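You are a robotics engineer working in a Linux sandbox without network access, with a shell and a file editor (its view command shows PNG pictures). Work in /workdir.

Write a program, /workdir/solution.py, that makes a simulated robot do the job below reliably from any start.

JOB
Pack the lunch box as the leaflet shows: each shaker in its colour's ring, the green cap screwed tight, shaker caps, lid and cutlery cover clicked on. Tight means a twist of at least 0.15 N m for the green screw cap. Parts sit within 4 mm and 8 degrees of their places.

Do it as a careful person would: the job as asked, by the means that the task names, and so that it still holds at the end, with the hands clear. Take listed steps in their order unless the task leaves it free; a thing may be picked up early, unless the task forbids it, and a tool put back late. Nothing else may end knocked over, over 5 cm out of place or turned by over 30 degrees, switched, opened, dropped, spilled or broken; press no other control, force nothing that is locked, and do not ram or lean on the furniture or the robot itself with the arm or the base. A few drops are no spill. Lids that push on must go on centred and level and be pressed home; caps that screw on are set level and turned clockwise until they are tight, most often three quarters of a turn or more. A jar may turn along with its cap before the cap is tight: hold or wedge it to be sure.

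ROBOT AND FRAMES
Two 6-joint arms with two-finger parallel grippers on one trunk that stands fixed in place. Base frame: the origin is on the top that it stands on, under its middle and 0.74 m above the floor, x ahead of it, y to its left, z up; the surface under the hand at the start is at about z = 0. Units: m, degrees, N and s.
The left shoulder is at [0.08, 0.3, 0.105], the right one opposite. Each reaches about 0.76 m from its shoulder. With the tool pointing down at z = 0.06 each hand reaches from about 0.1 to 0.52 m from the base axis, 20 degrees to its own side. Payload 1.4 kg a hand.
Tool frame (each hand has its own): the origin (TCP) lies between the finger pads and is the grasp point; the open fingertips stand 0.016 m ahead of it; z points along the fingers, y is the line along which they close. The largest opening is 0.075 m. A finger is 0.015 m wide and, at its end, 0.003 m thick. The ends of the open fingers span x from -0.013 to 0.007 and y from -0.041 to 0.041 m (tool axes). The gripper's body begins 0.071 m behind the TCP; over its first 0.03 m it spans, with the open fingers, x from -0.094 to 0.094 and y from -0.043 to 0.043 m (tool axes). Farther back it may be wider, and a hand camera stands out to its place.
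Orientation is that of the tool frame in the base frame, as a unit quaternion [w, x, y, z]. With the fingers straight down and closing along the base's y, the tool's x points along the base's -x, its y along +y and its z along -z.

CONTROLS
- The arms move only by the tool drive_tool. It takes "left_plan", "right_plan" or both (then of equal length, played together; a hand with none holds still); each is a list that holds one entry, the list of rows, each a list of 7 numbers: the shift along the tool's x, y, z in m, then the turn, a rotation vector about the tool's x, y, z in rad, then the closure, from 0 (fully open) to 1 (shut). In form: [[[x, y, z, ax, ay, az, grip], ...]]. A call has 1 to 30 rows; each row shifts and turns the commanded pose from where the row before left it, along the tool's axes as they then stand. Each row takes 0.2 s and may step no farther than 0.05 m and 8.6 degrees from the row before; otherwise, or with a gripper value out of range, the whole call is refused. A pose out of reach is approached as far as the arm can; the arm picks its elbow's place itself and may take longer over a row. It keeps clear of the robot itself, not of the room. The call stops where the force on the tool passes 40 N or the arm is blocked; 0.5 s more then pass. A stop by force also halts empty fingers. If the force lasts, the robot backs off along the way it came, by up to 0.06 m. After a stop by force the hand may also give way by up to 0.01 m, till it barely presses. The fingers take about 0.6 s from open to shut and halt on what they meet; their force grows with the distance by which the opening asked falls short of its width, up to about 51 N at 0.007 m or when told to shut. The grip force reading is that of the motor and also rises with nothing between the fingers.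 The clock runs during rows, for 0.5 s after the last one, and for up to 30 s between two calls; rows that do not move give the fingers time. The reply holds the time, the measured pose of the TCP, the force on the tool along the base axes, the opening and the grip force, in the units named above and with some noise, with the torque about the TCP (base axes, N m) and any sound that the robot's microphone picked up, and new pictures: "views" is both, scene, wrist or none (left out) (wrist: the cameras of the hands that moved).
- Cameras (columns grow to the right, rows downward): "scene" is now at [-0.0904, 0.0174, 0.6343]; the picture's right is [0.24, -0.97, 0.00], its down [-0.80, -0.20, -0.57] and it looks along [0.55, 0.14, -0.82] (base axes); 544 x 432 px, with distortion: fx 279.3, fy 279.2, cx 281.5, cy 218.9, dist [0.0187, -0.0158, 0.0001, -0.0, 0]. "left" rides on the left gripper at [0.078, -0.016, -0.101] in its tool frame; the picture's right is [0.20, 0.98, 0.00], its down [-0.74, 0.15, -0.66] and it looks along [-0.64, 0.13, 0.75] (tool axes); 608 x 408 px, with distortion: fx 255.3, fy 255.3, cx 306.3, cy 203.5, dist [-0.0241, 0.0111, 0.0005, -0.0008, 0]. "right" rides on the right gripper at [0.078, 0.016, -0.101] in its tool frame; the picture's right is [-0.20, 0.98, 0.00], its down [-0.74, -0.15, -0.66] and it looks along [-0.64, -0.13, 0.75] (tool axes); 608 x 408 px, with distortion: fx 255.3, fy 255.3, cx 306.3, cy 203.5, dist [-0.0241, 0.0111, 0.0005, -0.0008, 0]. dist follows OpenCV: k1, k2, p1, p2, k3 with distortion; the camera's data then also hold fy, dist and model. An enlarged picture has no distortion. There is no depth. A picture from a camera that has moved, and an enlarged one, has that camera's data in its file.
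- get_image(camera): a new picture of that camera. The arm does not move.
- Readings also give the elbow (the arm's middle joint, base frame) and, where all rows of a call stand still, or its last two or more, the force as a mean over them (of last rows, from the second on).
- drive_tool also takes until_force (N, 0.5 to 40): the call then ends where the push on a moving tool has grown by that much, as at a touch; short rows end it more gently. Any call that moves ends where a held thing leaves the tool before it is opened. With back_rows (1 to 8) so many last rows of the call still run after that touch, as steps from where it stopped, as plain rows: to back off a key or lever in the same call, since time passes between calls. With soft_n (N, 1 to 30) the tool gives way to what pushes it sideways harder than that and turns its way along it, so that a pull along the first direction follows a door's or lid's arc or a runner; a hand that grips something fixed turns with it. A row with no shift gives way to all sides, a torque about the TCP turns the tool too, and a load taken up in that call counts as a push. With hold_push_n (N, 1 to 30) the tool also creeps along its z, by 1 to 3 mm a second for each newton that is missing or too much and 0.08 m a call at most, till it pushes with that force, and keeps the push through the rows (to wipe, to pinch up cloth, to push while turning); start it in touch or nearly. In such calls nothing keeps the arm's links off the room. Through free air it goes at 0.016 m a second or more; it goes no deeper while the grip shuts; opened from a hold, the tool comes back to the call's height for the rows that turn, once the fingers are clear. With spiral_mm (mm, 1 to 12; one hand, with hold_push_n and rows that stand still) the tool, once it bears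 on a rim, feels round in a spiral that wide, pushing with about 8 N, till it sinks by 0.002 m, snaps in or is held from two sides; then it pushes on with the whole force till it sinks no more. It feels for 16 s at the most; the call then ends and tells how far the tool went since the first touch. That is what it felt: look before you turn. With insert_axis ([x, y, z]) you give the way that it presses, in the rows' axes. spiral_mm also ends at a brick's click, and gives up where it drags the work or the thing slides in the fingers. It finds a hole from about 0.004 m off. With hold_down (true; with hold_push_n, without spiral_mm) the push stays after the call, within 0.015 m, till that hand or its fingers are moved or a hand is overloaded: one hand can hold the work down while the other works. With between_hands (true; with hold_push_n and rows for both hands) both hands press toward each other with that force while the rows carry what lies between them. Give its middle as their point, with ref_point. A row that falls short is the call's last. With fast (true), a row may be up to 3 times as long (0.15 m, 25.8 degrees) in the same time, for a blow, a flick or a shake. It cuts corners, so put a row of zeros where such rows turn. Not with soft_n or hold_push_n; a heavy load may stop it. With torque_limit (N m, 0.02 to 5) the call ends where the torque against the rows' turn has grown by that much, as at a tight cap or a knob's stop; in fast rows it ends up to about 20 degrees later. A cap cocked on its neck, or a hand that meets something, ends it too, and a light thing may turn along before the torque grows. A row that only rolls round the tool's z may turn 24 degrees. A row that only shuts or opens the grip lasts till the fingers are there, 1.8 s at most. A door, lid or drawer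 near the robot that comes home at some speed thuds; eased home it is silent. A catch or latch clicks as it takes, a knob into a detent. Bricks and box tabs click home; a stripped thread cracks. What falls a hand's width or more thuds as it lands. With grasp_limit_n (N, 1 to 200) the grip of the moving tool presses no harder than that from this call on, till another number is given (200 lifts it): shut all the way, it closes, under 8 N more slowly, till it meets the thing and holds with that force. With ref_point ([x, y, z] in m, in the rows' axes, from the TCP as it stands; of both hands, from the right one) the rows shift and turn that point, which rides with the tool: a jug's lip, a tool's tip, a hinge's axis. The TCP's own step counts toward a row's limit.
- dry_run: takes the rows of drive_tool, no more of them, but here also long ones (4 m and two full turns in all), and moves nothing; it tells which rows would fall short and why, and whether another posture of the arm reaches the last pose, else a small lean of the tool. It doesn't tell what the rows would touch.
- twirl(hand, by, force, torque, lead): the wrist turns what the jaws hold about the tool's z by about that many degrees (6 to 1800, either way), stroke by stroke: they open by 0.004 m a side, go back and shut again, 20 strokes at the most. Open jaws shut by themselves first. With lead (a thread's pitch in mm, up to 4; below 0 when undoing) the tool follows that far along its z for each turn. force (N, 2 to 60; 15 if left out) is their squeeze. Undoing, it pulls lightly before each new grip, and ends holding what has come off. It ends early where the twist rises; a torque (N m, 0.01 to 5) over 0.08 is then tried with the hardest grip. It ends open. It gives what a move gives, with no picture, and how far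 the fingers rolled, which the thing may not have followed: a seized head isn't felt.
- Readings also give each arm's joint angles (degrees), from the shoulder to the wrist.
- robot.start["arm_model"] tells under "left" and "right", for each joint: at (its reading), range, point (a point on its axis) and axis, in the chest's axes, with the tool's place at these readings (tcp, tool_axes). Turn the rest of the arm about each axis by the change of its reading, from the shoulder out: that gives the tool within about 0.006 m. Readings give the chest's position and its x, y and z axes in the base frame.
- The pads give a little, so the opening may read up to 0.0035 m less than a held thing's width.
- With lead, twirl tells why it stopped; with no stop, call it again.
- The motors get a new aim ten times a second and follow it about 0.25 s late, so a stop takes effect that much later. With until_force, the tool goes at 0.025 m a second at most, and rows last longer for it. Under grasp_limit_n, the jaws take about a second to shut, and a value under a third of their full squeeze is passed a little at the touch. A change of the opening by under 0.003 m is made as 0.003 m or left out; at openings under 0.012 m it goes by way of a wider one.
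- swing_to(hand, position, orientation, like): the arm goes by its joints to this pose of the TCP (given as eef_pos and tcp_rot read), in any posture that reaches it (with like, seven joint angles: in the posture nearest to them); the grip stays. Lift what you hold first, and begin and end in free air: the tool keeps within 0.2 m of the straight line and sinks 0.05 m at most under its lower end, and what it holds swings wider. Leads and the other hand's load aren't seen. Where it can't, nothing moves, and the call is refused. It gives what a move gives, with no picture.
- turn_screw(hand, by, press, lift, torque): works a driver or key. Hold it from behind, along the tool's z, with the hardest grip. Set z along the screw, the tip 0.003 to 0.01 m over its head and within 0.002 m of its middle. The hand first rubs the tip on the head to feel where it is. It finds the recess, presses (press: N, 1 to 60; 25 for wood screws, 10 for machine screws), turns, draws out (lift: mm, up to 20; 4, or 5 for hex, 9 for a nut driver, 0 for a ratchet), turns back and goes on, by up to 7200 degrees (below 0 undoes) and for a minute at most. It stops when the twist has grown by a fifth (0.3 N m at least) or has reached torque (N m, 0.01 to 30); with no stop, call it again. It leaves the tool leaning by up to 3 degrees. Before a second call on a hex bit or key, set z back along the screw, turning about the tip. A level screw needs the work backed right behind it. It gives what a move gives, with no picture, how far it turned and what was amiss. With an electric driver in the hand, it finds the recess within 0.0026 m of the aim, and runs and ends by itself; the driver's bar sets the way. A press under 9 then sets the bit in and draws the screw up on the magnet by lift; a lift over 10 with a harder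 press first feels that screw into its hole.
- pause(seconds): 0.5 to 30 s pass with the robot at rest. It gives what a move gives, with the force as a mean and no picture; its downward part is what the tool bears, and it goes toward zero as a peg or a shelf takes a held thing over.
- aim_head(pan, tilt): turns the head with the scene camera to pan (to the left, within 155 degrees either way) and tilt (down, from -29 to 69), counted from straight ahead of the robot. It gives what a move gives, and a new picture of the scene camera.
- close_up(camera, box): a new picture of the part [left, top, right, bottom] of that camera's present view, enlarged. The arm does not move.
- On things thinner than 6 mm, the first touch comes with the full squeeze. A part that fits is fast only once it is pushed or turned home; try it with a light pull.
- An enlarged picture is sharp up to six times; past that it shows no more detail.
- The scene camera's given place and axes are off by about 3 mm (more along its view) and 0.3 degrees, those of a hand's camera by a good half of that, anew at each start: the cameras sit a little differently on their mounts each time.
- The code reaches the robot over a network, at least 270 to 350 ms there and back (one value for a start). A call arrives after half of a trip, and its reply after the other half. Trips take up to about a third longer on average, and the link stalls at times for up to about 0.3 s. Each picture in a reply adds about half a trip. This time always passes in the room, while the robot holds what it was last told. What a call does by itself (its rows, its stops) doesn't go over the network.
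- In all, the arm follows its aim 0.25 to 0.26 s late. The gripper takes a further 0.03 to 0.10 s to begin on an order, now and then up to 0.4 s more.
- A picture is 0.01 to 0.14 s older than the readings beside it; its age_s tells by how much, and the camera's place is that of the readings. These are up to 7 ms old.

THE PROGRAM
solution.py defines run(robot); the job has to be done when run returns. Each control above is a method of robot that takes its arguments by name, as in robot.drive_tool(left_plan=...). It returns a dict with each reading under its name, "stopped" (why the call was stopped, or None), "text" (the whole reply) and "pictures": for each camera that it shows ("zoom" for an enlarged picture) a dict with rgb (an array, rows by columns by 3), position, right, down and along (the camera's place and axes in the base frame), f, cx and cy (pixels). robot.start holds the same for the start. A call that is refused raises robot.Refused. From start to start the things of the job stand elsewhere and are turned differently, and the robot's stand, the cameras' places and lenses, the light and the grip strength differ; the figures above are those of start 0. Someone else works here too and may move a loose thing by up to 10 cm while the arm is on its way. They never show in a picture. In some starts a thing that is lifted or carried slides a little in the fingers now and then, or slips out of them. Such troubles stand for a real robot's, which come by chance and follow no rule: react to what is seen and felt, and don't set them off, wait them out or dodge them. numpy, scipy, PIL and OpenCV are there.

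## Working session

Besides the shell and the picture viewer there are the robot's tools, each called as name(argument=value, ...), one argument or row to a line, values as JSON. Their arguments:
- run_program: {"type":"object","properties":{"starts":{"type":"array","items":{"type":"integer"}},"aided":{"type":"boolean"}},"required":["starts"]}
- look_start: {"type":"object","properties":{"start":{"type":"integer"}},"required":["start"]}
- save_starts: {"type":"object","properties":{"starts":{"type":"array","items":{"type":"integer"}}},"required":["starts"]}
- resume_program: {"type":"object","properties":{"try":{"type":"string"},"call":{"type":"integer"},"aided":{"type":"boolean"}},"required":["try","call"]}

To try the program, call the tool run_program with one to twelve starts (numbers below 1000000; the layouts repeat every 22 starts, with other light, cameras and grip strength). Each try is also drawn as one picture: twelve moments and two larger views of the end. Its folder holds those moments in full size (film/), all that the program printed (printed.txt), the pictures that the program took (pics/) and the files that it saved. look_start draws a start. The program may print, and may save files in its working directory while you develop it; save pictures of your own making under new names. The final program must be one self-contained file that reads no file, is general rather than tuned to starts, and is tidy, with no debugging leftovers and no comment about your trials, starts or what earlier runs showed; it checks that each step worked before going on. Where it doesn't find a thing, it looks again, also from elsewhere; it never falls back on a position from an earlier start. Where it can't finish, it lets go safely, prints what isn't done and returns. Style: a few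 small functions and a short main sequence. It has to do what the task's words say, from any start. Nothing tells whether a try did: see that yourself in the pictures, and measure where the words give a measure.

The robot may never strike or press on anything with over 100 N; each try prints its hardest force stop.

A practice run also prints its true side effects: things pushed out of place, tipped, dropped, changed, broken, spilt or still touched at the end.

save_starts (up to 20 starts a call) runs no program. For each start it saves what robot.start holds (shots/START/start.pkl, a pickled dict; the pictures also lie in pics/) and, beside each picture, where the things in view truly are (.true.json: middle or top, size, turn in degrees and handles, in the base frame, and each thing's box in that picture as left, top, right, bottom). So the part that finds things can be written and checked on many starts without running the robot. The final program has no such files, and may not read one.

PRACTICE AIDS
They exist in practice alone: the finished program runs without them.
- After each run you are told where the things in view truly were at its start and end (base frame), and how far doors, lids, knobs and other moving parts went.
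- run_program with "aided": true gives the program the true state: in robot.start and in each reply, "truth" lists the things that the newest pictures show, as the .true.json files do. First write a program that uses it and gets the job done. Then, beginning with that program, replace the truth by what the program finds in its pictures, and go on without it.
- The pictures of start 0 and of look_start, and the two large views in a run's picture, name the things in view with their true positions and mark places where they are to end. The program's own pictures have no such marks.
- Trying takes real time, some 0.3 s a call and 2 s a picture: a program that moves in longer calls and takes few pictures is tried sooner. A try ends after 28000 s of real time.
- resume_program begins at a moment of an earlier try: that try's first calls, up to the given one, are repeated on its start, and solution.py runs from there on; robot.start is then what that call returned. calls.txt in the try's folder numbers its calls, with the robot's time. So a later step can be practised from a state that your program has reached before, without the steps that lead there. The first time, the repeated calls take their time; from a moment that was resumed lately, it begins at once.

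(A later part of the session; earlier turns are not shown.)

```bash
cd /workdir; sed -n 290,520p src/l_moves.py; cat src/m_job.py
```

```text
            pull = turn(z=outward + veer) @ shift(x=-110) @ turn(z=-outward - veer)
            tools = [shift(z=35) @ tool, shift(z=-4) @ tool, pull @ tool]
            if min(ease(arm, each, 0) for each in tools) > 2:
                gap = min(room(scene, tools, *hand_points(arm.hand, 0), part).min(),
                          room(scene, [pull @ part.pose @ shift(z=12)], part.kind.hem * (1, 1, 0), np.full(len(part.kind.hem), 8), part)[0])
                options.append((tilt / 10 + abs(veer) / 20 + max(8 - gap, 0), tools[0], pull))
    if not options or part.kind.thin:
        raise Trouble(f'no hand can get at the {part.name}')
    _, above, pull = min(options, key=lambda option: option[0])
    before = level(part.pose)
    note('draw', _, arm.solve(above).round(), above[:3, 3].round(), pull[:2, 3].round())
    if locate(scene, part, look_at(scene, arm, part, above)) < 15:
        above = level(part.pose) @ inv(before) @ above
        arm.grip(0, 50)
        travel(scene, arm, above, 3)
        arm.slide(shift(z=-35) @ above, 4)
        arm.press(6)
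        arm.slide(pull @ arm.tool(arm.goal), 6)
        arm.relax()
        arm.slide(shift(z=40) @ arm.tool(arm.goal))
        part.put(pull @ part.pose)
        part.failures.clear()
        locate(scene, part, look_at(scene, arm, part, arm.tool(arm.goal)))


def shove_plan(scene, cost):
    """A hold on the box and a pose to slide it to by that hold, where it costs clearly less than now; or None."""
    box = scene['box']
    inside = [part for part in scene.parts.values() if part.root is box]
    start, takes = level(box.pose, 0), rated(scene, box, level(box.pose, 0), holds(scene, box))
    moves = np.array(list(product(range(-108, 109, 12), range(-108, 109, 12), range(-100, 101, 10))))
    moves = moves[norm(moves[:, :2], axis=1) < 115]
    costs = cost(np.array([start @ pose((x, y, 0), (0, 0, angle)) for x, y, angle in moves])) + 0.1 * norm(moves, axis=1)
    rim = np.concatenate([np.c_[BOX.solids[0].rim(80)[0], np.full(80, z)] for z in (5, 16)])
    least = min(room(scene, [start], rim, np.zeros(len(rim)), *inside)[0], 8) - 1
    for x, y, angle in moves[np.argsort(costs)[:(costs < 0.7 * cost(start[None])[0]).sum()]]:
        way = np.array([start @ pose((share * x, share * y, 0), (0, 0, share * angle)) for share in np.linspace(1, 0, 9)])
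        if all(room(scene, part, rim, np.zeros(len(rim)), *inside).min() > gap for part, gap in ((way[:1], 12), (way, least))):
            for _, hold in takes[:8]:
                tools = way @ hold.grasp
                if min(ease(hold.arm, tool, hold.gape) for tool in [shift(z=35) @ tools[0], *tools]) > 2 and \
                        room(scene, tools, *hand_points(hold.arm.hand, hold.gape), *inside).min() > 5:
                    return hold, way[0]


def make_room(scene, places):
    """Slides the box by its wall, if places in it lie too near an arm's foot or too far from both."""
    box = scene['box']

    def awkward(poses):
        points = places @ poses[:, :3, :3].transpose(0, 2, 1) + poses[:, None, :3, 3]
        return np.min([stretch(arm, points, 190, 400) for arm in scene.arms], 0).max(1)

    if awkward(box.pose[None])[0] > 28 and (found := shove_plan(scene, awkward)):
        (hold, end), start = found, box.pose
        note('room', twist(inv(start) @ end).round(), awkward(np.array([start, end])).round(), hold.arm.hand, hold.tilt)
        take(scene, box, hold)
        try:
            if apart(box.pose, start) < 10:
                way = twist(inv(level(box.pose)) @ level(end, box.pose[2, 3] + 0.5))
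                hold.arm.follow([hold.arm.solve(level(box.pose) @ pose(share * way[:3], share * way[3:]) @ inv(box.offset))
                                 for share in np.linspace(0, 1, 40)[1:]])
        finally:
            let_go(scene, box)
        box.put(level(box.pose, 0))
        box.doubt = 3


# ---------------------------------------------------------------- fitting parts

def slant(part, target):
    """The direction in which a part goes in at first."""
    return target[:3, :3] @ (-6.6 * part.kind.thin, 0, -10)


def aim_at(scene, part, step):
    """Carries a part over its place and measures both. Gives the part's target, turned as suits the hand."""
    arm, base = part.carrier, scene[step.base]
    for _ in range(4):
        tool, above = poise(scene, part, base.pose @ step.offset, part.hold)
        offset = inv(base.pose) @ tool @ inv(part.hold.grasp)
        view = look_at(scene, arm, base.root, above, slant(part, base.pose @ offset))
        if not has(part.hold) or not part.kind.thin and not check_hold(scene, part):
            raise Trouble(f'the {part.name} has slipped in the fingers')
        before = base.pose
        off = locate(scene, base, view)
        if part.kind in (LID, COVER) and off < 5:
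            base.put(before)
        if off < 15:
            if not part.kind.thin or sight_along(scene, part):
                return base.pose @ offset
            regrip(scene, part)
    raise Trouble(f'the {part.name} cannot be lined up with the {base.name}')


def rest(part, target):
    return part.pose[2, 3] - target[2, 3] < 5.5


def seat(part, target):
    part.carrier.press(5)
    return rest(part, target)


def click(part, target):
    """Presses a part home, harder and harder, till it snaps."""
    arm = part.carrier
    for force in (5, 12, 18, 24, 30, 35, 41):
        if arm.snapped or not -12 < part.pose[2, 3] - target[2, 3] < {5: 20, 12: 7}.get(force, 2.8):
            break
        try:
            arm.press(force)
        except Trouble:
            break
        note('  press', force, twist(inv(target) @ part.pose).round(1))
    return arm.snapped


def stroke(part, target, grasp, force):
    """Turns a held cap once under a push, and takes a new grip for the next turn. Gives the torque that it took."""
    arm, torque = part.carrier, 0
    with suppress(Trouble):
        arm.press(force)
        arm.slide(target @ turn(z=-STROKE) @ grasp, 4)
        torque = arm.torque
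        note('  turn', force, arm.torque, round(twist(arm.pose @ inv(arm.tool(arm.goal)))[5], 2), twist(inv(target) @ part.pose).round(1), arm.robot.last[arm.hand + '_contact_force'])
    return torque


def screw(part, target):
    """Screws a cap on in short strokes, pressing so that its pot stays put, till the wrist feels that it is tight."""
    arm, torques = part.carrier, [0, 0]
    arm.press(5)
    if part.pose[2, 3] - target[2, 3] > 8:
        return False
    grasp = shift(z=1.5) @ inv(level(part.pose)) @ arm.pose
    for count in range(18):
        torques.append(stroke(part, target, grasp, 26 if torques[-1] > 0.12 or count > 11 else 14))
        if min(torques[-2:]) > 0.13 and torques[-1] > 0.28 or min(torques[-4:]) > 0.16:
            return True
        arm.relax()
        arm.grip(part.hold.width + 7)
        arm.slide(target @ turn(z=STROKE) @ grasp, 8)
        arm.grip(0, part.kind.force)
    return False


def lower(arm, tools):
    """Takes the tool through some poses and onto the last. Gives whether it got there without being held up."""
    for tool in tools[:-1]:
        arm.slide(tool, 3)
        note('    at', twist(inv(tool) @ arm.pose).round(1))
        if arm.pose[2, 3] > tool[2, 3] + 9:
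            return False
    arm.settle(tools[-1])
    return True


def astray(scene, step):
    """How far a part that is down but still held lies beside its place, if nothing guides it there."""
    part, base = scene[step.part], scene[step.base]
    if part.kind not in (FRITTATA, ICE_PACK):
        return np.zeros(2)
    view = part.carrier.look()
    box = refit(scene, base, view, freedom(base, 2), 4)
    start = shift(z=(box.pose @ step.offset)[2, 3] + 0.3 - part.pose[2, 3]) @ part.pose
    fit = Fit([view], part.kind.solids, start, (2, 2, 0.6, 1, 1, 2), 4, scene.bodies(part))
    note('  astray', round(box.score, 2), round(fit.score, 2), twist(inv(box.pose @ step.offset) @ fit.pose)[:3].round(1), twist(inv(base.pose) @ box.pose).round(1))
    return (fit.pose - box.pose @ step.offset)[:2, 3] * (min(box.score, fit.score) > 0.6)


def insert(scene, part, step):
    """Lowers a held part into its place and makes it fast. Tries again where it catches on a rim or lands beside it."""
    arm, trim = part.carrier, np.zeros(2)
    for attempt, nudge in enumerate((0, 0, 2, -2)):
        target = shift(*trim) @ aim_at(scene, part, step) @ shift(*(0, 0.7 * nudge) if part.kind.thin else (nudge, 0))
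        tools = [target @ offset @ inv(part.offset) for offset in (*way_in(part.kind), shift())]
        above = shift(z=max(target[2, 3] + headroom(scene, part, target) - (tools[0] @ part.offset)[2, 3], 0)) @ tools[0]
        travel(scene, arm, above, 0.8, slant(part, target))
        arm.snapped = False
        if lower(arm, tools) and step.finish(part, target):
            note('  down', twist(inv(target) @ part.pose).round(1), twist(inv(scene[step.base].pose @ step.offset) @ part.pose)[:3].round(1))
            trim = -0.8 * astray(scene, step)
            if attempt or norm(trim) < 1.7:
                return
        note('  caught', twist(inv(target) @ part.pose).round(1))
        arm.relax()
        arm.slide(above)
        scene[step.base].root.doubt = 4
        if part.kind.thin:
            regrip(scene, part)
    part.failures.append((arm.hand, part.hold.tilt))
    raise Trouble(f'the {part.name} does not go into its place')


def measure(scene, step, view):
    """Where a picture shows a part that has been put in, and whether that is off its place."""
    part, base = scene[step.part], scene[step.base]
    tilt = 0 if part.kind is TOMATO else 2
    fit = refit(scene, part, view, (2.5, 2.5, 1, tilt, tilt, 4 if part.kind.period else 0), 6)
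    off = twist(inv(part.like(base.pose @ step.offset)) @ fit.pose)
    note('  verify', part.name, round(fit.score, 2), fit.count, off.round(1), twist(inv(base.pose @ step.offset) @ fit.pose)[:2].round(1))
    if fit.count < 25:
        return part.pose, False
    return fit.pose, fit.score < 0.35 or norm(off[:3]) > 3.3 or norm(off[3:]) > 6.5


def verify(scene, step):
    """Looks at a part with the hand that put it in, and counts it as loose again if it isn't in its place."""
    part, base = scene[step.part], scene[step.base]
    view = look_at(scene, part.hold.arm, part, base.pose @ part.lookout)
    locate(scene, base, view)
    at, amiss = measure(scene, step, view)
    if amiss:
        at, amiss = measure(scene, step, part.hold.arm.look(part.hem))
    if amiss:
        scene.done.discard(part.name)
        part.put(at)
        part.adrift, part.doubt = True, 5
        raise Trouble(f'the {part.name} does not sit right')
    if step.finish is rest:
        part.put(level(at), base)
# ---------------------------------------------------------------- the job

# What goes where, in the leaflet's order: the part, its base, its pose on the base, and how it is made fast.
Step = namedtuple('Step', 'part base offset finish')
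STEPS = [
    Step('long divider', 'box', shift(z=FLOOR), seat),
    Step('short divider', 'box', pose((0, 0, FLOOR), (0, 0, 90)), seat),
    Step('frittata 1', 'box', shift(-81.5, -ROW, FLOOR), rest),
    Step('frittata 2', 'box', shift(-30.5, -ROW, FLOOR), rest),
    Step('ice pack', 'box', shift(-55.75, ROW, FLOOR), rest),
    *(Step(f'tomato {k + 1}', 'box', shift(x, -ROW, FLOOR), rest) for k, x in enumerate(SEATS_X)),
    Step('pepper shaker', 'box', shift(PEPPER_X, ROW, FLOOR), seat),
    Step('salt shaker', 'box', shift(SALT_X, ROW, FLOOR), seat),
    Step('pot', 'box', shift(POT_X, ROW, FLOOR), seat),
    Step('black cap', 'pepper shaker', shift(z=36), click),
    Step('white cap', 'salt shaker', shift(z=36), click),
    Step('green cap', 'pot', shift(z=34), screw),
    Step('lid', 'box', shift(z=34), click),
    Step('spoon', 'lid', shift(0, 13.3, 25), rest),
    Step('fork', 'lid', shift(0, -13.3, 25), rest),
    Step('cover', 'lid', shift(z=32.5), click),
]


def get_ready(scene):
    """Finds the things, and measures the arms' errors on them."""
    for arm in scene.arms:
        stow(scene, arm, PARKED)
    survey(scene, scene.parts.values())
    scene.stake_out()
    scene['box'].period = 180
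    for arm in scene.arms:
        calibrate(scene, arm)
    with suppress(Trouble):
        seek(scene, scene.loose())


def inspect(scene, base):
    """Looks from the head whether what lies loose in a base is still in its place, and closer where it seems not to be."""
    for arm in scene.arms:
        stow(scene, arm, PARKED)
    view, = head_view(scene, heading(base.pose[:, 3] - HEAD), lambda whole: [whole.crop(base.hem)])
    before, base.doubt = base.pose, 5
    moved = locate(scene, base, view) > 15
    doubtful = [step for step in STEPS if step.base == base.name and step.finish is rest and measure(scene, step, view)[1]]
    base.put(base.pose if moved else before)
    base.doubt = 7 if moved else 2
    for step in doubtful:
        verify(scene, step)


def bring(scene, step):
    """Gets a part into a hand that can take it to its place, by way of the table if it needs another hold."""
    part, base = scene[step.part], scene[step.base]
    for _ in range(5):
        hold, spot = plan(scene, part, base.pose @ step.offset)
        if hold is None or part.kind is COVER and hold.tilt > 40 and part.failures:
            draw_near(scene, part)
            continue
        if part.kind in (LID, COVER) and spot is None:  # In the hand it will hide most of its base.
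            locate(scene, base, look_at(scene, hold.arm, base, poise(scene, part, base.pose @ step.offset, hold)[1]))
        fetch(scene, part, hold)
        if spot is None:
            return
        set_down(scene, part, spot)
    raise Trouble(f'the {part.name} needs too many holds')


def pack(scene, step):
    """Takes one part to its place."""
    part, base = scene[step.part], scene[step.base]
    if part.carrier not in scene.arms:
        if part.kind in (LID, COVER):
            inspect(scene, base)
        elif base.kind is BOX:
            make_room(scene, np.array([each.offset[:3, 3] for each in STEPS if each.base == 'box' and each.part not in scene.done]))
        bring(scene, step)
    insert(scene, part, step)
    let_go(scene, part, base)
    part.put(part.like(base.pose @ step.offset), base)
    scene.done.add(part.name)
    if part.kind is LID:
        part.put(base.pose @ step.offset)
        base.put(base.pose, part)
    elif step.finish in (rest, seat):
        part.lookout = inv(base.pose) @ part.hold.arm.tool(part.hold.arm.goal)
        verify(scene, step)


def work(scene):
    """Does the steps in their order, each again after trouble, till all are done or one has failed too often."""
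    troubles = []
    while (step := next((step for step in STEPS if step.part not in scene.done), None)) and troubles.count(step.part) < 7:
        note('---', step.part, '#', scene.robot.n)
        for arm in scene.arms:
            arm.aim = None
        try:
            free_hands(scene, scene[step.part].kind.thin and scene[step.part])
            seek(scene, [scene[step.base].root, scene[step.part]])
            pack(scene, step)
            scene.robot.mark(scene, step)
        except (Trouble, ValueError, scene.robot.Refused) as trouble:
            note(*[] if isinstance(trouble, Trouble) else [__import__('traceback').format_exc()])
            print('Trouble:', trouble)
            troubles.append(step.part)


def finish(scene):
    """Empties the hands, takes them clear, and tells what is left."""
    for _ in range(3):
        try:
            free_hands(scene)
            for arm in scene.arms:
                stow(scene, arm)
            break
        except (Trouble, ValueError, scene.robot.Refused) as trouble:
            print('Trouble:', trouble)
    left = [step.part for step in STEPS if step.part not in scene.done]
    print('Not done: ' + ', '.join(left) if left else 'The lunch box is packed.')


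def run(robot):
    scene = Scene(robot)
    try:
        get_ready(scene)
        work(scene)
    except Exception as trouble:
        print('Trouble:', trouble)
    finish(scene)
```

```bash
cd /workdir; cat dev/harness.py dev/brief.py dev/sh.sh dev/ed.py
```

```text
"""Development wrapper: logs calls, saves fit overlays, pickles the scene at checkpoints."""
import sys,traceback,types
sys.path.insert(0,'/workdir/dev')
import lib
from lib import *
G=lib.__dict__
LOG=open('log.txt','w',buffering=1)
def log(*a): print(*a,file=LOG)
KNOWN={'time','chest position','chest axes','head pan, tilt',''}
class Rec:
    def __init__(s,robot): s.r=robot; s.Refused=robot.Refused; s.start=robot.start; s.n=0; s.truth={}; s.log=[]; s.t=0; s.kept=[]; s.lags=[]; s.see(robot.start)
    scene=None; cap=1400
    def keep(s,view,part,fit,guess=None):
        v=copy(view); v.__dict__={k:x for k,x in v.__dict__.items() if k not in('smooth','tint','screens')}; v._likeness={}
        s.kept.append(dict(n=s.n,view=v,name=part.name,guess=fit.guess if guess is None else guess,hold=part.hold[1:],pose=fit.pose,tool=part.carrier.pose,hand=part.carrier.hand,parts={n:p.pose for n,p in s.scene.parts.items() if p.known},truth=dict(s.fresh)))
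    def mark(s,scene,step):
        log('  TRUE',inbox(s,scene[step.part])); save(scene,step.part)
    def see(s,r):
        seen={}
        for t in r.get('truth') or []: seen.setdefault(t['name'],[]).append(t)
        s.truth.update(seen); s.fresh=seen
    def __getattr__(s,n):
        if n.startswith('__'): raise AttributeError(n)
        def f(**k):
            s.n+=1
            if s.n>s.cap: raise KeyboardInterrupt('cap')
            r=getattr(s.r,n)(**k); s.see(r); s.last=r; s.t=r.get('time',s.t)
            s.log.append((s.n,n,{a:b for a,b in k.items()},{a:b for a,b in r.items() if a not in('pictures',)}))
            if n=='drive_tool' and s.scene:
                for a in s.scene.arms:
                    if a.hand+'_plan' in k: s.lags.append((s.n,a.hand,a.joints.copy(),joints_for(a.hand,reading(r,a.hand)),a.aim.copy(),a.goal.copy(),a.sense.copy(),0,a.push,len(k[a.hand+'_plan'][0])))
            if r.get('stopped'): log('#%d STOP'%s.n,r['stopped'])
            t=r.get('text','')
            for l in t.split('\n'):
                if l.split(':')[0] not in KNOWN and not l.startswith(('stops so far','stopped in','left_','right_','left joints','right joints')) and n in('drive_tool','swing_to'): log('#%d'%s.n,l[:200])
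            return r
        return f
TRUE={'box':'lunch box','lid':'lunch box lid','cover':'cutlery cover','frittata':'frittata square','tomato':'orange tomato','pot':'dressing pot','green cap':'green screw cap','white cap':'white shaker cap','black cap':'black shaker cap','spoon':'travel spoon','fork':'travel fork'}
def true_of(R,part):
    n=part.name.rstrip(' 123'); T=[truth_pose(t) for t in R.truth.get(TRUE.get(n,n),[])]
    return min(T,key=lambda t:norm(t[:3,3]-part.pose[:3,3])) if T and part.known else None
def err(R,part,at=None):
    t=true_of(R,part); at=part.pose if at is None else at
    if t is None: return None
    return np.r_[at[:3,3]-t[:3,3],wrapped(heading(at[:,0])-heading(t[:,0]),part.kind.period) if part.kind.period else 0].round(1)
def save(scene,name):
    ix={id(a):a.hand for a in scene.arms}; ix.update({id(p):p.name for p in scene.parts.values()})
    d=dict(n=scene.robot.n,origin=getattr(scene,'origin',os.getcwd()),arms=[{k:v for k,v in a.__dict__.items() if k not in('robot','frame')} for a in scene.arms],
      parts={n:dict({k:v for k,v in p.__dict__.items() if k not in('kind','carrier','hold')},carrier=ix.get(id(p.carrier))) for n,p in scene.parts.items()},
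      scene={k:v for k,v in scene.__dict__.items() if k not in('robot','arms','parts')})
    pickle.dump(d,open('ck_%s.pkl'%name.replace(' ','_'),'wb')); log('== checkpoint',name,'call',scene.robot.n,'t',scene.robot.t,'cpu %.0f'%time.process_time())
def load(R,f):
    d=pickle.load(open(f,'rb')); scene=Scene.__new__(Scene); scene.robot=R; scene.arms=[]; scene.__dict__.update(d.get('scene',{})); scene.origin=d.get('origin',os.path.dirname(f))
    for a in d['arms']:
        arm=Arm.__new__(Arm); arm.__dict__.update(push=0,refused=[],heard=''); arm.__dict__.update(a); arm.robot=R; scene.arms.append(arm)
        if 'frame' not in a: arm.frame=View(load_pic(scene.origin+'/pics/000_%s.png'%arm.hand))
        else: arm.frame=a['frame']
    scene.parts={n:Part(n,G['THINGS'][n]) for n in d['parts']}
    ix={a.hand:a for a in scene.arms}; ix.update(scene.parts)
    for n,p in d['parts'].items(): scene.parts[n].__dict__.update(p,carrier=ix.get(p['carrier']))
    if R is not None: R.n=d['n']; R.scene=scene
    return scene
def main(fn):
    def run(robot):
        R=Rec(robot); G['print']=G['note']=log
        try: fn(R)
        except BaseException: traceback.print_exc(file=LOG); print(traceback.format_exc()[-600:])
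        pickle.dump(R.log,open('log.pkl','wb')); pickle.dump(R.lags,open('lags.pkl','wb')); pickle.dump([dict(k,view=k['view'].__dict__) for k in R.kept],open('kept.pkl','wb')); import resource; print('calls',R.n,'t',R.t,'cpu %.0f'%time.process_time(),'MB',resource.getrusage(0).ru_maxrss//1000)
    return run
# ---- overlays of every fit made through refit
_refit=G['refit']; os.makedirs('fits',exist_ok=True)
def refit(scene,part,view,*a,**k):
    f=_refit(scene,part,view,*a,**k)
    if scene.robot is not None and getattr(f,'outlines',None):
        im=cv2.resize(view.rgb,None,fx=2,fy=2,interpolation=cv2.INTER_CUBIC); o=f.outlines[0]; P=view.pixels(carried(f.pose,o.points))*2+.5
        for p,c in zip(P,o.coloured): cv2.circle(im,(int(p[0]*16),int(p[1]*16)),14,(255,0,255) if c else (255,255,0),-1,cv2.LINE_AA,4)
        lo=np.maximum(P.min(0)-60,0).astype(int); hi=(P.max(0)+60).astype(int)
        refit.n+=1; cv2.imwrite('fits/%03d_%d_%s.jpg'%(scene.robot.n,refit.n%10,part.name.replace(' ','_')),im[lo[1]:hi[1],lo[0]:hi[0],::-1])
    return f
refit.n=0; G['refit']=refit
def inbox(R,part,base='lunch box'):
    n=part.name.rstrip(' 123'); T=R.truth.get(TRUE.get(n,n),[]); b=R.truth.get(base)
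    if not T or not b or not part.known: return None
    t=min(T,key=lambda t:norm(truth_pose(t)[:3,3]-part.pose[:3,3]))
    return '%s tilt %s top %.0f%s'%(twist(inv(truth_pose(b[0]))@truth_pose(t))[[0,1,2,5]].round(1),t['tilt'],1000*t['foot_top_z'][1],'' if t['name'] in R.fresh and base in R.fresh else ' stale')
def survey_errors(R,scene):
    E={n:err(R,p) if p.known else 'MISSING' for n,p in scene.parts.items() if p.kind.holds}
    G_=[e for e in E.values() if isinstance(e,np.ndarray)]
    if not G_: return [n for n,e in E.items() if isinstance(e,str)]
    m=np.median(G_,0)*(1,1,0,0)
    return m[:2],{n:e if isinstance(e,str) else (e-m).round() for n,e in E.items() if isinstance(e,str) or e is not None and abs(e-m).max()>4}
"""brief.py RUN [pattern]: one compact line a start; steps with nothing matching are shown by name only."""
import sys,re,glob
pat=sys.argv[2] if len(sys.argv)>2 else r'TROUBLE|Trouble|search|^#(?!\d+ heard: snap)|caught|Error|moved|room|draw|Not done|packed'
for d in sorted(glob.glob('/workdir/runs/%s*'%sys.argv[1])):
    print('=====',d.split('/')[-1],end=' '); head=''; name=''
    for l in open(d+'/log.txt'):
        l=re.sub(r'\s+',' ',l.strip()).replace('[ ','[').replace(' ]',']').replace('. ',' ').replace('.]',']').replace("'",'').replace('array','')
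        if l.startswith('---'): name=l[4:l.index('#')].strip(); head='\n '+l[4:]+':'
        elif l.startswith('survey'): print(l[:400],end='')
        elif re.search(pat,l): print(head,(l.replace(' '+name,'') if name else l)[:150],end=';'); head=''
    print()
L () 
{ 
    awk "/--- $2/{c++} c>=1" runs/$1/log.txt | sed 's/  */ /g' | grep -v "blur\| at \[" | head -${3:-40} | cut -c1-160
}
def sub(f,a,b,n=1):
    s=open('/workdir/src/'+f).read(); assert s.count(a)>=1,(f,a); open('/workdir/src/'+f,'w').write(s.replace(a,b) if n==0 else s.replace(a,b,n))
def between(f,a,b,new):
    s=open('/workdir/src/'+f).read(); i=s.index(a); j=s.index(b,i) if b else len(s); open('/workdir/src/'+f,'w').write(s[:i]+new+s[j:])
```

```bash
cd /workdir; awk "/--- pot/{c++} c>=1" runs/028_start66/log.txt | sed 's/  */ /g' | head -70 | cut -c1-170; cat dev/calls.py; cat tmp/forces.py
```

```text
--- pot # 439
plan pot 2.5 ('left', 0.0) None 0.0 1.9
 blur pot 0.49
 locate pot 0.72 317 [ 1.6 2.1 2. -0. 0. 0. ]
 locate pot 0.88 357 [-0.8 -0.5 2. -0. 0. -0. ]
 grasp pot [ 1.6 -0.4 0.9 0.2 -0. -0.2] opening 39.1 40 13.1
 blur box 1.23
 in hand pot 0.98 293 [ 0.4 0.4 -0.1 -0.3 1.3 0.1]
 locate box 0.86 426 [-0.3 -0.3 -0.3 -0. -0. -0.1]
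 at [-0.4 -1.9 -3.6 0.2 0.3 0. ]
 caught [-0.2 -0.7 7.1 0.3 0.8 0.3]
 blur box 1.24
 in hand pot 0.94 293 [-0.7 0.6 -0.9 2.1 0.4 -0.1]
 locate box 0.84 428 [-0.1 0.4 -0. -0. -0. 0. ]
 at [-0.4 -1.6 -2.9 0.3 0.4 0. ]
 caught [-0.5 -1.3 8.1 0. 1. 0.2]
 blur box 1.12
 in hand pot 0.96 296 [ 0. 0. -0.4 1. 0.4 -0.1]
 locate box 0.83 434 [-0.3 -0. 0.1 -0. -0. 0. ]
 at [-0.2 -2.8 -3.2 0.3 0.2 -0.2]
 caught [-0.5 -3. 8.6 -0.2 0.7 0.3]
 blur box 1.16
 in hand pot 0.98 291 [ 0.3 -0.1 -0.2 0.1 -1. -0. ]
 locate box 0.87 426 [-0.2 0.2 -0. -0. -0. 0. ]
 at [-1. -0.9 -3.3 0.2 0.2 0.1]
 down [ 4.6 1.6 2.6 1. -0.4 -0.2] [2.6 1.6 2.6]
 blur pot 0.51
 locate box 0.75 511 [ 0. 0.1 -0.1 0. -0. 0. ]
 verify pot 0.27 273 [2.1 0.2 0.4 0.1 1. 0. ] [2.1 0.2]
 verify pot 0.2 328 [ 1.5 -0.5 0.1 -0.3 0.4 -0. ] [ 1.5 -0.5]

Trouble: the pot does not sit right
--- pot # 504
plan pot 4.3 ('left', 0.0) None 2.4 1.9
 blur pot 0.51
 wide pot 0.5 0.51 [ 4.6 -0.5 4.1 0. 0. 0. ]
 locate pot 0.5 280 [ 4.8 -0.5 3.9 0. 0. 0. ]
 wide pot 0.42 0.43 [ 1.1 0.4 -0.2 0. 0. 0. ]
 lost pot 0.42 356

Trouble: the pot is not where it was
--- pot # 509
 rings 0.36 0.15
 rings 0.34 0.16

Trouble: not found: pot
--- pot # 603
 rings 0.38 0.28
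 rings 0.32 0.16

Trouble: not found: pot
--- pot # 697
 rings 0.34 0.15
 rings 0.32 0.2

Trouble: not found: pot
--- pot # 791
 rings 0.31 0.16
 rings 0.33 0.17

Trouble: not found: pot
--- pot # 885
 rings 0.33 0.21
 rings 0.34 0.14

Trouble: not found: pot
Not done: pot, black cap, white cap, green cap, lid, spoon, fork, cover
import sys; sys.path.insert(0,'/workdir/dev')
from lib import *
d,h,a,b=sys.argv[1],sys.argv[2],int(sys.argv[3]),int(sys.argv[4]); names=sys.argv[5:]
for n,name,k,r in pickle.load(open('runs/%s/log.pkl'%d,'rb')):
    if a<=n<=b and h+'_eef_pos' in r:
        T=[' '.join('%d'%round(1000*v) for v in t['centre'])+' y%d t%d'%(t['yaw'],t['tilt']) for t in r.get('truth') or [] if t['name'] in names]
        print(n,name[:5],len(k.get(h+'_plan',[[]])[0]),(1000*np.array(r[h+'_eef_pos'])).round(1),np.delete(r[h+'_joint angles'],2),r[h+'_contact_force'],r[h+'_moment'][2],round(1000*r[h+'_opening'],1),'|'.join(T))
import sys; sys.path.insert(0,'/workdir/dev')
from lib import *
import re,collections
# force at the end of each downward call with no push, against the height still short of the goal
out=collections.defaultdict(list)
for d in sorted(glob.glob('runs/028_*')):
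    ck=pickle.load(open(d+'/ck_calibrated.pkl','rb')); E={a['hand']:a['errors'] for a in ck['arms']}
    L={n:r for n,name,k,r in pickle.load(open(d+'/log.pkl','rb'))}
    steps=[(int(l.split('#')[1]),l[4:l.index('#')].strip(' 123')) for l in open(d+'/log.txt') if l.startswith('---')]
    last={}
    for n,h,j0,j1,aim,goal,sense,_,push,rows in pickle.load(open(d+'/lags.pkl','rb')):
        g=true_tool(h,E[h],goal)[:3,3]; p=true_tool(h,E[h],j1)[:3,3]
        if h in last and not push and norm((g-last[h])[:2])<1 and g[2]<last[h][2]-12 and n>steps[0][0]:
            name=[s for k,s in steps if k<n][-1]; r=L[n]
            out[name,'held' if r[h+'_grasp_force']>1.5 else 'open'].append((r[h+'_contact_force'][2],p[2]-g[2],*(norm((p-g)[:2]),)))
        last[h]=g
for k,v in sorted(out.items(),key=lambda i:i[0][::-1]):
    v=np.array(v); print(k,len(v),'F',np.percentile(v[:,0],[0,50,90,100]).round(1),'dz',np.percentile(v[:,1],[0,50,100]).round(1),'xy',np.percentile(v[:,2],[50,90,100]).round(1))
```

```bash
cd /workdir; grep -h -A0 "caught" runs/02[4-8]*/log.txt | wc -l; for d in runs/02[4-8]*; do awk -v d=$(basename $d) '/^---/{n=$2" "$3} /caught/{print d,n,$0}' $d/log.txt; done | sed 's/  */ /g' | cut -c1-120
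```

```text
157
024_start23 white cap caught [-0.6 -0.5 1.4 -0.4 -0.5 -0.4]
024_start23 white cap caught [-0.1 -0.6 0.4 -0.5 -0.5 -0.3]
024_start23 white cap caught [ 4.3 -0.9 -2.4 -1. -1.1 -0.7]
024_start23 white cap caught [ 4.3 -0.5 2. -1. -2. -0.3]
024_start23 white cap caught [ 0.6 -0.1 3.1 -0.7 -1.1 -0.4]
024_start23 white cap caught [ 0.5 0.7 4.1 -0.1 -1.3 -0.8]
024_start48 short divider caught [-2.8 1.7 8.8 1.2 0.4 -0. ]
024_start48 lid # caught [-0.4 -1.9 9.8 0.7 -0.8 0.1]
024_start48 lid # caught [ 0.7 -0.8 9.9 0.7 -1. 0.4]
024_start48 lid # caught [ 0.9 -1.1 10.9 0.8 -0.9 0.4]
025_start15 green cap caught [-2. -2.7 1.6 -0.6 1.2 29.8]
025_start17 white cap caught [ 4.2 -5.6 -20.1 -1.7 -0.2 -0.7]
025_start17 white cap caught [ 7.5 3. 3.1 0.8 -2. -0.2]
025_start17 white cap caught [ 3.1 1.6 3.8 0.5 -1.5 0.3]
025_start17 white cap caught [ 9.5 13.3 8.4 3.6 -2.7 -0.4]
025_start17 white cap caught [ 8.9 10.2 9.2 2.9 -2.5 -0.3]
025_start17 white cap caught [-1.1 -2.8 -9.2 -0.5 0.6 -0.3]
025_start19 cover # caught [ 2.3 0.7 5.2 1. -0.6 0.2]
025_start50 short divider caught [ 3.3 -0.7 8.1 -0.2 -1. -0.1]
025_start50 short divider caught [ 4.7 -0.5 6.2 0. -1. -0.1]
025_start50 short divider caught [ 3.8 -0.5 5.7 0.1 -1.1 -0. ]
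025_start50 short divider caught [ 6.1 -0.7 6. -0.1 -1.5 0.1]
025_start50 short divider caught [ 4.5 -0.9 6.5 0.1 -1.2 -0. ]
025_start50 short divider caught [ 4.1 0.7 6.3 0.3 -1. -0.2]
025_start51 green cap caught [-2.6 -1.5 1.4 -0.4 0.9 29.7]
025_start52 long divider caught [-3.5 -0.4 19.4 0.4 -0.9 0.5]
025_start52 long divider caught [-1.6 -0.2 25.5 0.9 -1. 0.6]
025_start52 long divider caught [16.8 8.1 12.9 1.5 -4.7 -1.1]
025_start52 long divider caught [-0.2 1.1 13.2 0.6 -1.1 0.7]
025_start52 long divider caught [17.1 6.6 11.5 1.3 -5. -1. ]
025_start52 long divider caught [18.2 7.9 12.4 1.5 -5.3 -1. ]
025_start52 long divider caught [17.1 7.3 12.4 1.4 -4.9 -1. ]
025_start52 long divider caught [18.9 7.1 11.3 1.1 -5.5 -1.1]
025_start52 long divider caught [17. 7.7 12. 1.2 -5.1 -1.2]
025_start52 long divider caught [13.1 6. 14. 1. -4. -0.7]
025_start52 long divider caught [17.4 7.3 12. 1.2 -5.5 -1.3]
025_start52 long divider caught [16.7 7. 12.4 1.4 -4.9 -1.2]
025_start52 long divider caught [16.1 6.6 12.5 1.4 -4.9 -1.1]
025_start52 long divider caught [-0.9 2. 13.7 0.9 -1. 0.4]
025_start52 long divider caught [15.7 5.8 11.6 1. -5. -1.1]
025_start52 long divider caught [17.2 6.2 12. 1. -5.2 -1.1]
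025_start52 long divider caught [17.5 5.3 11.9 0.9 -5.6 -1.3]
025_start52 long divider caught [16.5 6.4 12.2 1.3 -5. -1.1]
025_start52 long divider caught [-0.2 -2.8 25.1 0.2 -1.8 0.2]
025_start52 long divider caught [16.3 6.5 12.4 1.1 -4.9 -1.2]
025_start52 long divider caught [18.2 6.5 12.3 0.8 -5.8 -1.3]
025_start52 long divider caught [ 4. 1. 13.8 -0.1 -2.8 -0.8]
025_start79 long divider caught [-0.1 3.3 18.2 -0.8 0.4 -0. ]
025_start79 long divider caught [-6.1 2.9 17.4 -0.5 2.1 -0.5]
025_start79 long divider caught [ 4.6 -1.5 14. -1.2 -1. -0. ]
025_start79 long divider caught [-4.9 1.3 15.5 -0.9 1.6 -0.3]
025_start79 long divider caught [-6.8 4.4 29.8 -1.2 1.9 -0.7]
025_start79 long divider caught [-6.9 3.1 17.5 -0.8 2.3 -0.3]
025_start79 long divider caught [-5.2 -0.5 14.7 -1.1 1.9 -0.2]
027_start36 cover # caught [-0.2 -1. 5.6 0.8 0.2 -0.1]
027_start36 cover # caught [-1.6 -1.5 3.5 -0.2 0.6 0.2]
027_start39 cover # caught [-0.2 0.6 5.2 0.8 0.4 0.7]
027_start39 cover # caught [-0.2 -0.1 3.3 0.4 0.5 0.2]
027_start39 cover # caught [0.6 0.5 4.8 1.1 0.3 0.8]
027_start40 long divider caught [-4.1 0. 21.1 0.8 -0.4 -0.2]
027_start55 frittata 1 caught [-2.7 -3.1 7.7 0.1 0.4 0.2]
027_start55 frittata 1 caught [-0.2 -1.8 10.4 0.5 -0.8 0. ]
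027_start55 frittata 1 caught [ 0.7 -1.1 11.3 0.7 -0.5 -0.1]
027_start55 frittata 1 caught [-0.6 -2. 12. 0.1 0.4 0.1]
027_start55 frittata 1 caught [-0.7 0.6 7.6 -0.7 0.5 -0.2]
027_start55 frittata 1 caught [-0.7 -0.1 5.6 -0.6 0.5 -0.1]
027_start55 frittata 1 caught [ 0.4 -0.1 6.6 -0.7 0.3 -0.1]
027_start55 frittata 1 caught [ 0.3 -0.8 6.4 -0.8 0.2 -0.1]
028_start66 frittata 1 caught [ 1.9 -1.1 0.7 -0.2 -0.2 -0.2]
028_start66 pot # caught [-0.2 -0.7 7.1 0.3 0.8 0.3]
028_start66 pot # caught [-0.5 -1.3 8.1 0. 1. 0.2]
028_start66 pot # caught [-0.5 -3. 8.6 -0.2 0.7 0.3]
028_start67 cover # caught [ 1.2 -0.3 4.3 0. -0.1 0.3]
028_start67 cover # caught [ 2. -0.9 4.2 -0.2 -0.4 0.5]
028_start67 cover # caught [ 1.1 -0.1 4. 0. -0.3 0.5]
028_start69 frittata 1 caught [-0.7 -1.1 0.3 0.1 -0. 0.1]
028_start76 frittata 1 caught [ 3.3 0.8 1.9 -0.3 -0.6 -0.2]
028_start76 frittata 1 caught [-0.4 -1.5 1. -0.2 0.1 0.1]
028_start81 frittata 1 caught [ 0.7 -1.6 0.8 -0.1 0.1 -0.2]
```

```bash
cd /workdir; ls runs/028_start66/fits | awk -F_ '$1>=439 && $1<=505' | tr '\n' ' '; python3 dev/calls.py 028_start66 left 450 470 'dressing pot' 'lunch box' | cut -c1-200; cat dev/mont.py | head -30; sed -n 1,60p dev/lib.py
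```

```text
439_2_box.jpg 439_3_salt_shaker.jpg 442_4_pot.jpg 442_5_green_cap.jpg 442_6_pot.jpg 444_7_pot.jpg 450_8_box.jpg 451_0_pot.jpg 451_1_box.jpg 451_9_pot.jpg 465_2_box.jpg 466_3_pot.jpg 466_4_pot.jpg 466_5_box.jpg 477_6_box.jpg 478_7_pot.jpg 478_8_pot.jpg 478_9_box.jpg 489_0_box.jpg 490_1_pot.jpg 490_2_pot.jpg 490_3_box.jpg 503_4_box.jpg 503_5_box.jpg 503_6_pot.jpg 504_7_pot.jpg 452 drive 8 [337.2 225.7  89.8] [ 22.8   9.6 102.4  72.1  88.9 -74. ] [0.5, 0.5, 0.3] -0.02 39.1 305 250 21 y-97 t0|336 216 80 y63 t0
453 drive 8 [337.  227.2  88.1] [ 22.6   9.6 102.7  71.9  88.9 -74.1] [0.3, 1.0, 1.3] -0.02 39.1 305 250 21 y-97 t0|336 218 78 y63 t1
454 drive 8 [336.4 225.8  89.1] [ 23.    9.5 102.7  71.9  89.2 -73.7] [1.1, 0.4, 0.6] -0.01 39.1 305 250 21 y-97 t0|335 216 79 y63 t0
455 drive 8 [336.7 226.3  88.9] [ 22.7   9.4 102.8  71.8  88.9 -74.1] [-0.1, 0.8, 0.7] 0.02 39.1 305 250 21 y-97 t0|335 217 79 y63 t0
456 drive 18 [334.3 226.9  46.1] [ 23.1  11.4 110.5  62.5  89.3 -73.7] [0.8, -0.3, 5.2] 0.0 39.1 305 250 21 y-97 t0|333 217 36 y63 t1
457 drive 3 [334.4 226.9  46.1] [ 23.1  11.4 110.5  62.5  89.3 -73.7] [0.7, -1.2, 6.8] 0.02 39.1 305 250 21 y-97 t0|333 217 36 y63 t1
458 drive 7 [334.5 227.   45.5] [ 23.2  11.4 110.7  62.2  89.6 -73.5] [0.7, -0.9, 10.3] -0.01 39.3 305 250 21 y-97 t0|333 218 36 y63 t1
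459 drive 4 [334.7 227.1  45.1] [ 23.3  11.4 110.8  62.   89.8 -73.5] [0.5, -1.0, 12.1] -0.01 39.3 305 250 21 y-97 t0|334 218 36 y63 t2
460 drive 4 [335.  227.3  44.5] [ 23.3  11.4 110.9  61.8  89.9 -73.5] [0.8, -1.5, 13.4] -0.01 39.5 305 250 21 y-97 t0|334 218 35 y63 t2
461 drive 1 [335.3 226.9  43.6] [ 23.3  11.5 111.1  61.5  89.9 -73.2] [0.0, -1.5, 14.6] 0.02 39.7 305 250 21 y-97 t0|335 218 35 y64 t4
462 drive 3 [335.6 227.3  44. ] [ 23.3  11.4 111.1  61.4  90.  -73.2] [0.7, -0.2, 1.7] 0.01 39.7 305 250 21 y-97 t0|335 218 35 y64 t4
463 drive 8 [332.6 227.5  86.4] [ 22.7   9.3 103.6  71.9  88.8 -74. ] [0.3, -0.2, -1.8] 0.01 39.7 305 250 21 y-97 t0|331 217 77 y64 t4
464 drive 8 [336.6 226.5  91.3] [ 23.6   9.4 102.5  72.1  90.3 -73.1] [-0.2, -0.4, 0.2] -0.01 39.7 305 250 21 y-97 t0|335 216 82 y64 t4
467 drive 8 [336.2 227.7  86.8] [ 22.8   7.8 105.1  69.5  89.4 -73.9] [-0.2, 0.5, 0.0] -0.04 39.7 305 250 21 y-97 t0|335 218 78 y64 t2
468 drive 18 [334.4 227.7  43.8] [ 23.    9.8 112.8  59.9  89.5 -73.7] [-0.5, 0.4, 5.9] -0.04 39.7 305 250 21 y-97 t0|334 218 36 y64 t2
469 drive 3 [334.4 227.7  43.8] [ 23.    9.8 112.8  59.9  89.5 -73.7] [0.5, 0.0, 7.0] -0.03 39.7 305 250 21 y-97 t0|334 218 36 y64 t2
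470 drive 7 [334.4 227.7  43.7] [ 23.2   9.8 112.9  59.8  89.9 -73.4] [0.0, -1.6, 12.5] -0.04 39.7 305 250 21 y-97 t0|334 219 36 y64 t2
import sys,cv2,numpy as np
def mont(ims,out,cols=3,scale=1.0,labels=None):
    ims=[cv2.imread(i)[:,:,::-1] if isinstance(i,str) else i for i in ims]
    h=max(i.shape[0] for i in ims); w=max(i.shape[1] for i in ims)
    rows=(len(ims)+cols-1)//cols
    W=np.zeros((rows*h,cols*w,3),np.uint8)
    for k,i in enumerate(ims):
        i=np.ascontiguousarray(i).copy()
        if labels: cv2.putText(i,str(labels[k]),(4,16),0,0.55,(255,0,255),1,cv2.LINE_AA)
        W[k//cols*h:k//cols*h+i.shape[0],k%cols*w:k%cols*w+i.shape[1]]=i
    if scale!=1: W=cv2.resize(W,None,fx=scale,fy=scale,interpolation=cv2.INTER_AREA if scale<1 else cv2.INTER_CUBIC)
    cv2.imwrite(out,W[:,:,::-1])
if __name__=='__main__':
    import os
    f=sys.argv[3:]
    mont(f,'/workdir/tmp/a.png',int(sys.argv[1]),float(sys.argv[2]),[os.path.basename(x)[:-4] for x in f])
def plot(panels,out='/workdir/tmp/a.png',W=1400,H=130,xs=None):
    col=[(255,80,0),(0,0,255),(0,150,0),(150,0,150),(0,150,150),(0,0,0)]
    ims=[]
    for k,ser in enumerate(panels):
        im=np.full((H,W,3),255,np.uint8); lo=min(np.min(s) for s in ser); hi=max(np.max(s) for s in ser)+1e-9
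        for s,c in zip(ser,col):
            x=np.linspace(60,W-5,len(s)) if xs is None else 60+(W-65)*(xs[k]-xs[k].min())/np.ptp(xs[k])
            pts=np.c_[x,H-5-(H-10)*(np.asarray(s)-lo)/(hi-lo)].astype(np.int32)
            if xs is None: cv2.polylines(im,[pts],False,c,1,cv2.LINE_AA)
            else:
                for q in pts: cv2.circle(im,tuple(map(int,q)),2,c,-1)
        cv2.putText(im,'%.2f'%hi,(0,12),0,.45,(0,0,0));cv2.putText(im,'%.2f'%lo,(0,H-4),0,.45,(0,0,0)); im[-1]=0
        ims.append(im)
    cv2.imwrite(out,np.vstack(ims))
import glob,os
os.environ.setdefault('OMP_NUM_THREADS','1'); os.environ.setdefault('OPENBLAS_NUM_THREADS','1')
for _f in sorted(glob.glob('/workdir/src/*.py')): exec(compile(open(_f).read(),_f,'exec'))
note=print
import pickle,time,json
from mont import mont,plot
np.set_printoptions(precision=2,suppress=True,linewidth=170)
def draw(view,items,s=2,crop=None):
    im=cv2.resize(view.rgb,None,fx=s,fy=s,interpolation=cv2.INTER_CUBIC); allp=[]
    for k,(solids,at) in enumerate(items):
        o=Outline(view,solids,at,[it for j,it in enumerate(items) if j!=k],most=900)
        for p,c in zip(view.pixels(carried(at,o.points)),o.coloured):
            cv2.circle(im,(int((p[0]*s+(s-1)/2)*16),int((p[1]*s+(s-1)/2)*16)),14,(255,0,255) if c else (255,255,0),-1,cv2.LINE_AA,4); allp.append(p*s)
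    if crop and allp:
        lo=np.maximum(np.min(allp,0)-crop,0).astype(int); hi=(np.max(allp,0)+crop).astype(int); im=im[lo[1]:hi[1],lo[0]:hi[0]]
    return im
def truth_pose(t): return pose(np.r_[1000*np.array(t['centre'][:2]),1000*t['foot_top_z'][0]],(0,0,t['yaw']))
def reading(r,h):
    q=r[h+'_tcp_rot']; return pose(1000*np.array(r[h+'_eef_pos']),Rotation.from_quat([q[1],q[2],q[3],q[0]]).as_rotvec(degrees=True))
def load_pic(f):
    p=json.load(open(f[:-4]+'.json')); p['rgb']=cv2.imread(f)[:,:,::-1].copy(); return p
def ortho(views,z=10,x=(-150,750),y=(-650,1000),s=2):
    X,Y=np.meshgrid(np.arange(x[1],x[0],-s),np.arange(y[1],y[0],-s),indexing='ij'); P=np.stack([X,Y,np.full(X.shape,z)],-1)
    out=np.zeros(X.shape+(3,),np.uint8); best=np.zeros(X.shape)
    for v in views:
        uv=v.pixels(P); w=np.minimum(uv,v.size-uv).min(-1); im=cv2.remap(v.rgb,*np.float32(uv).transpose(2,0,1),cv2.INTER_LINEAR)
        m=w>best; out[m]=im[m]; best[m]=w[m]
    return out
```

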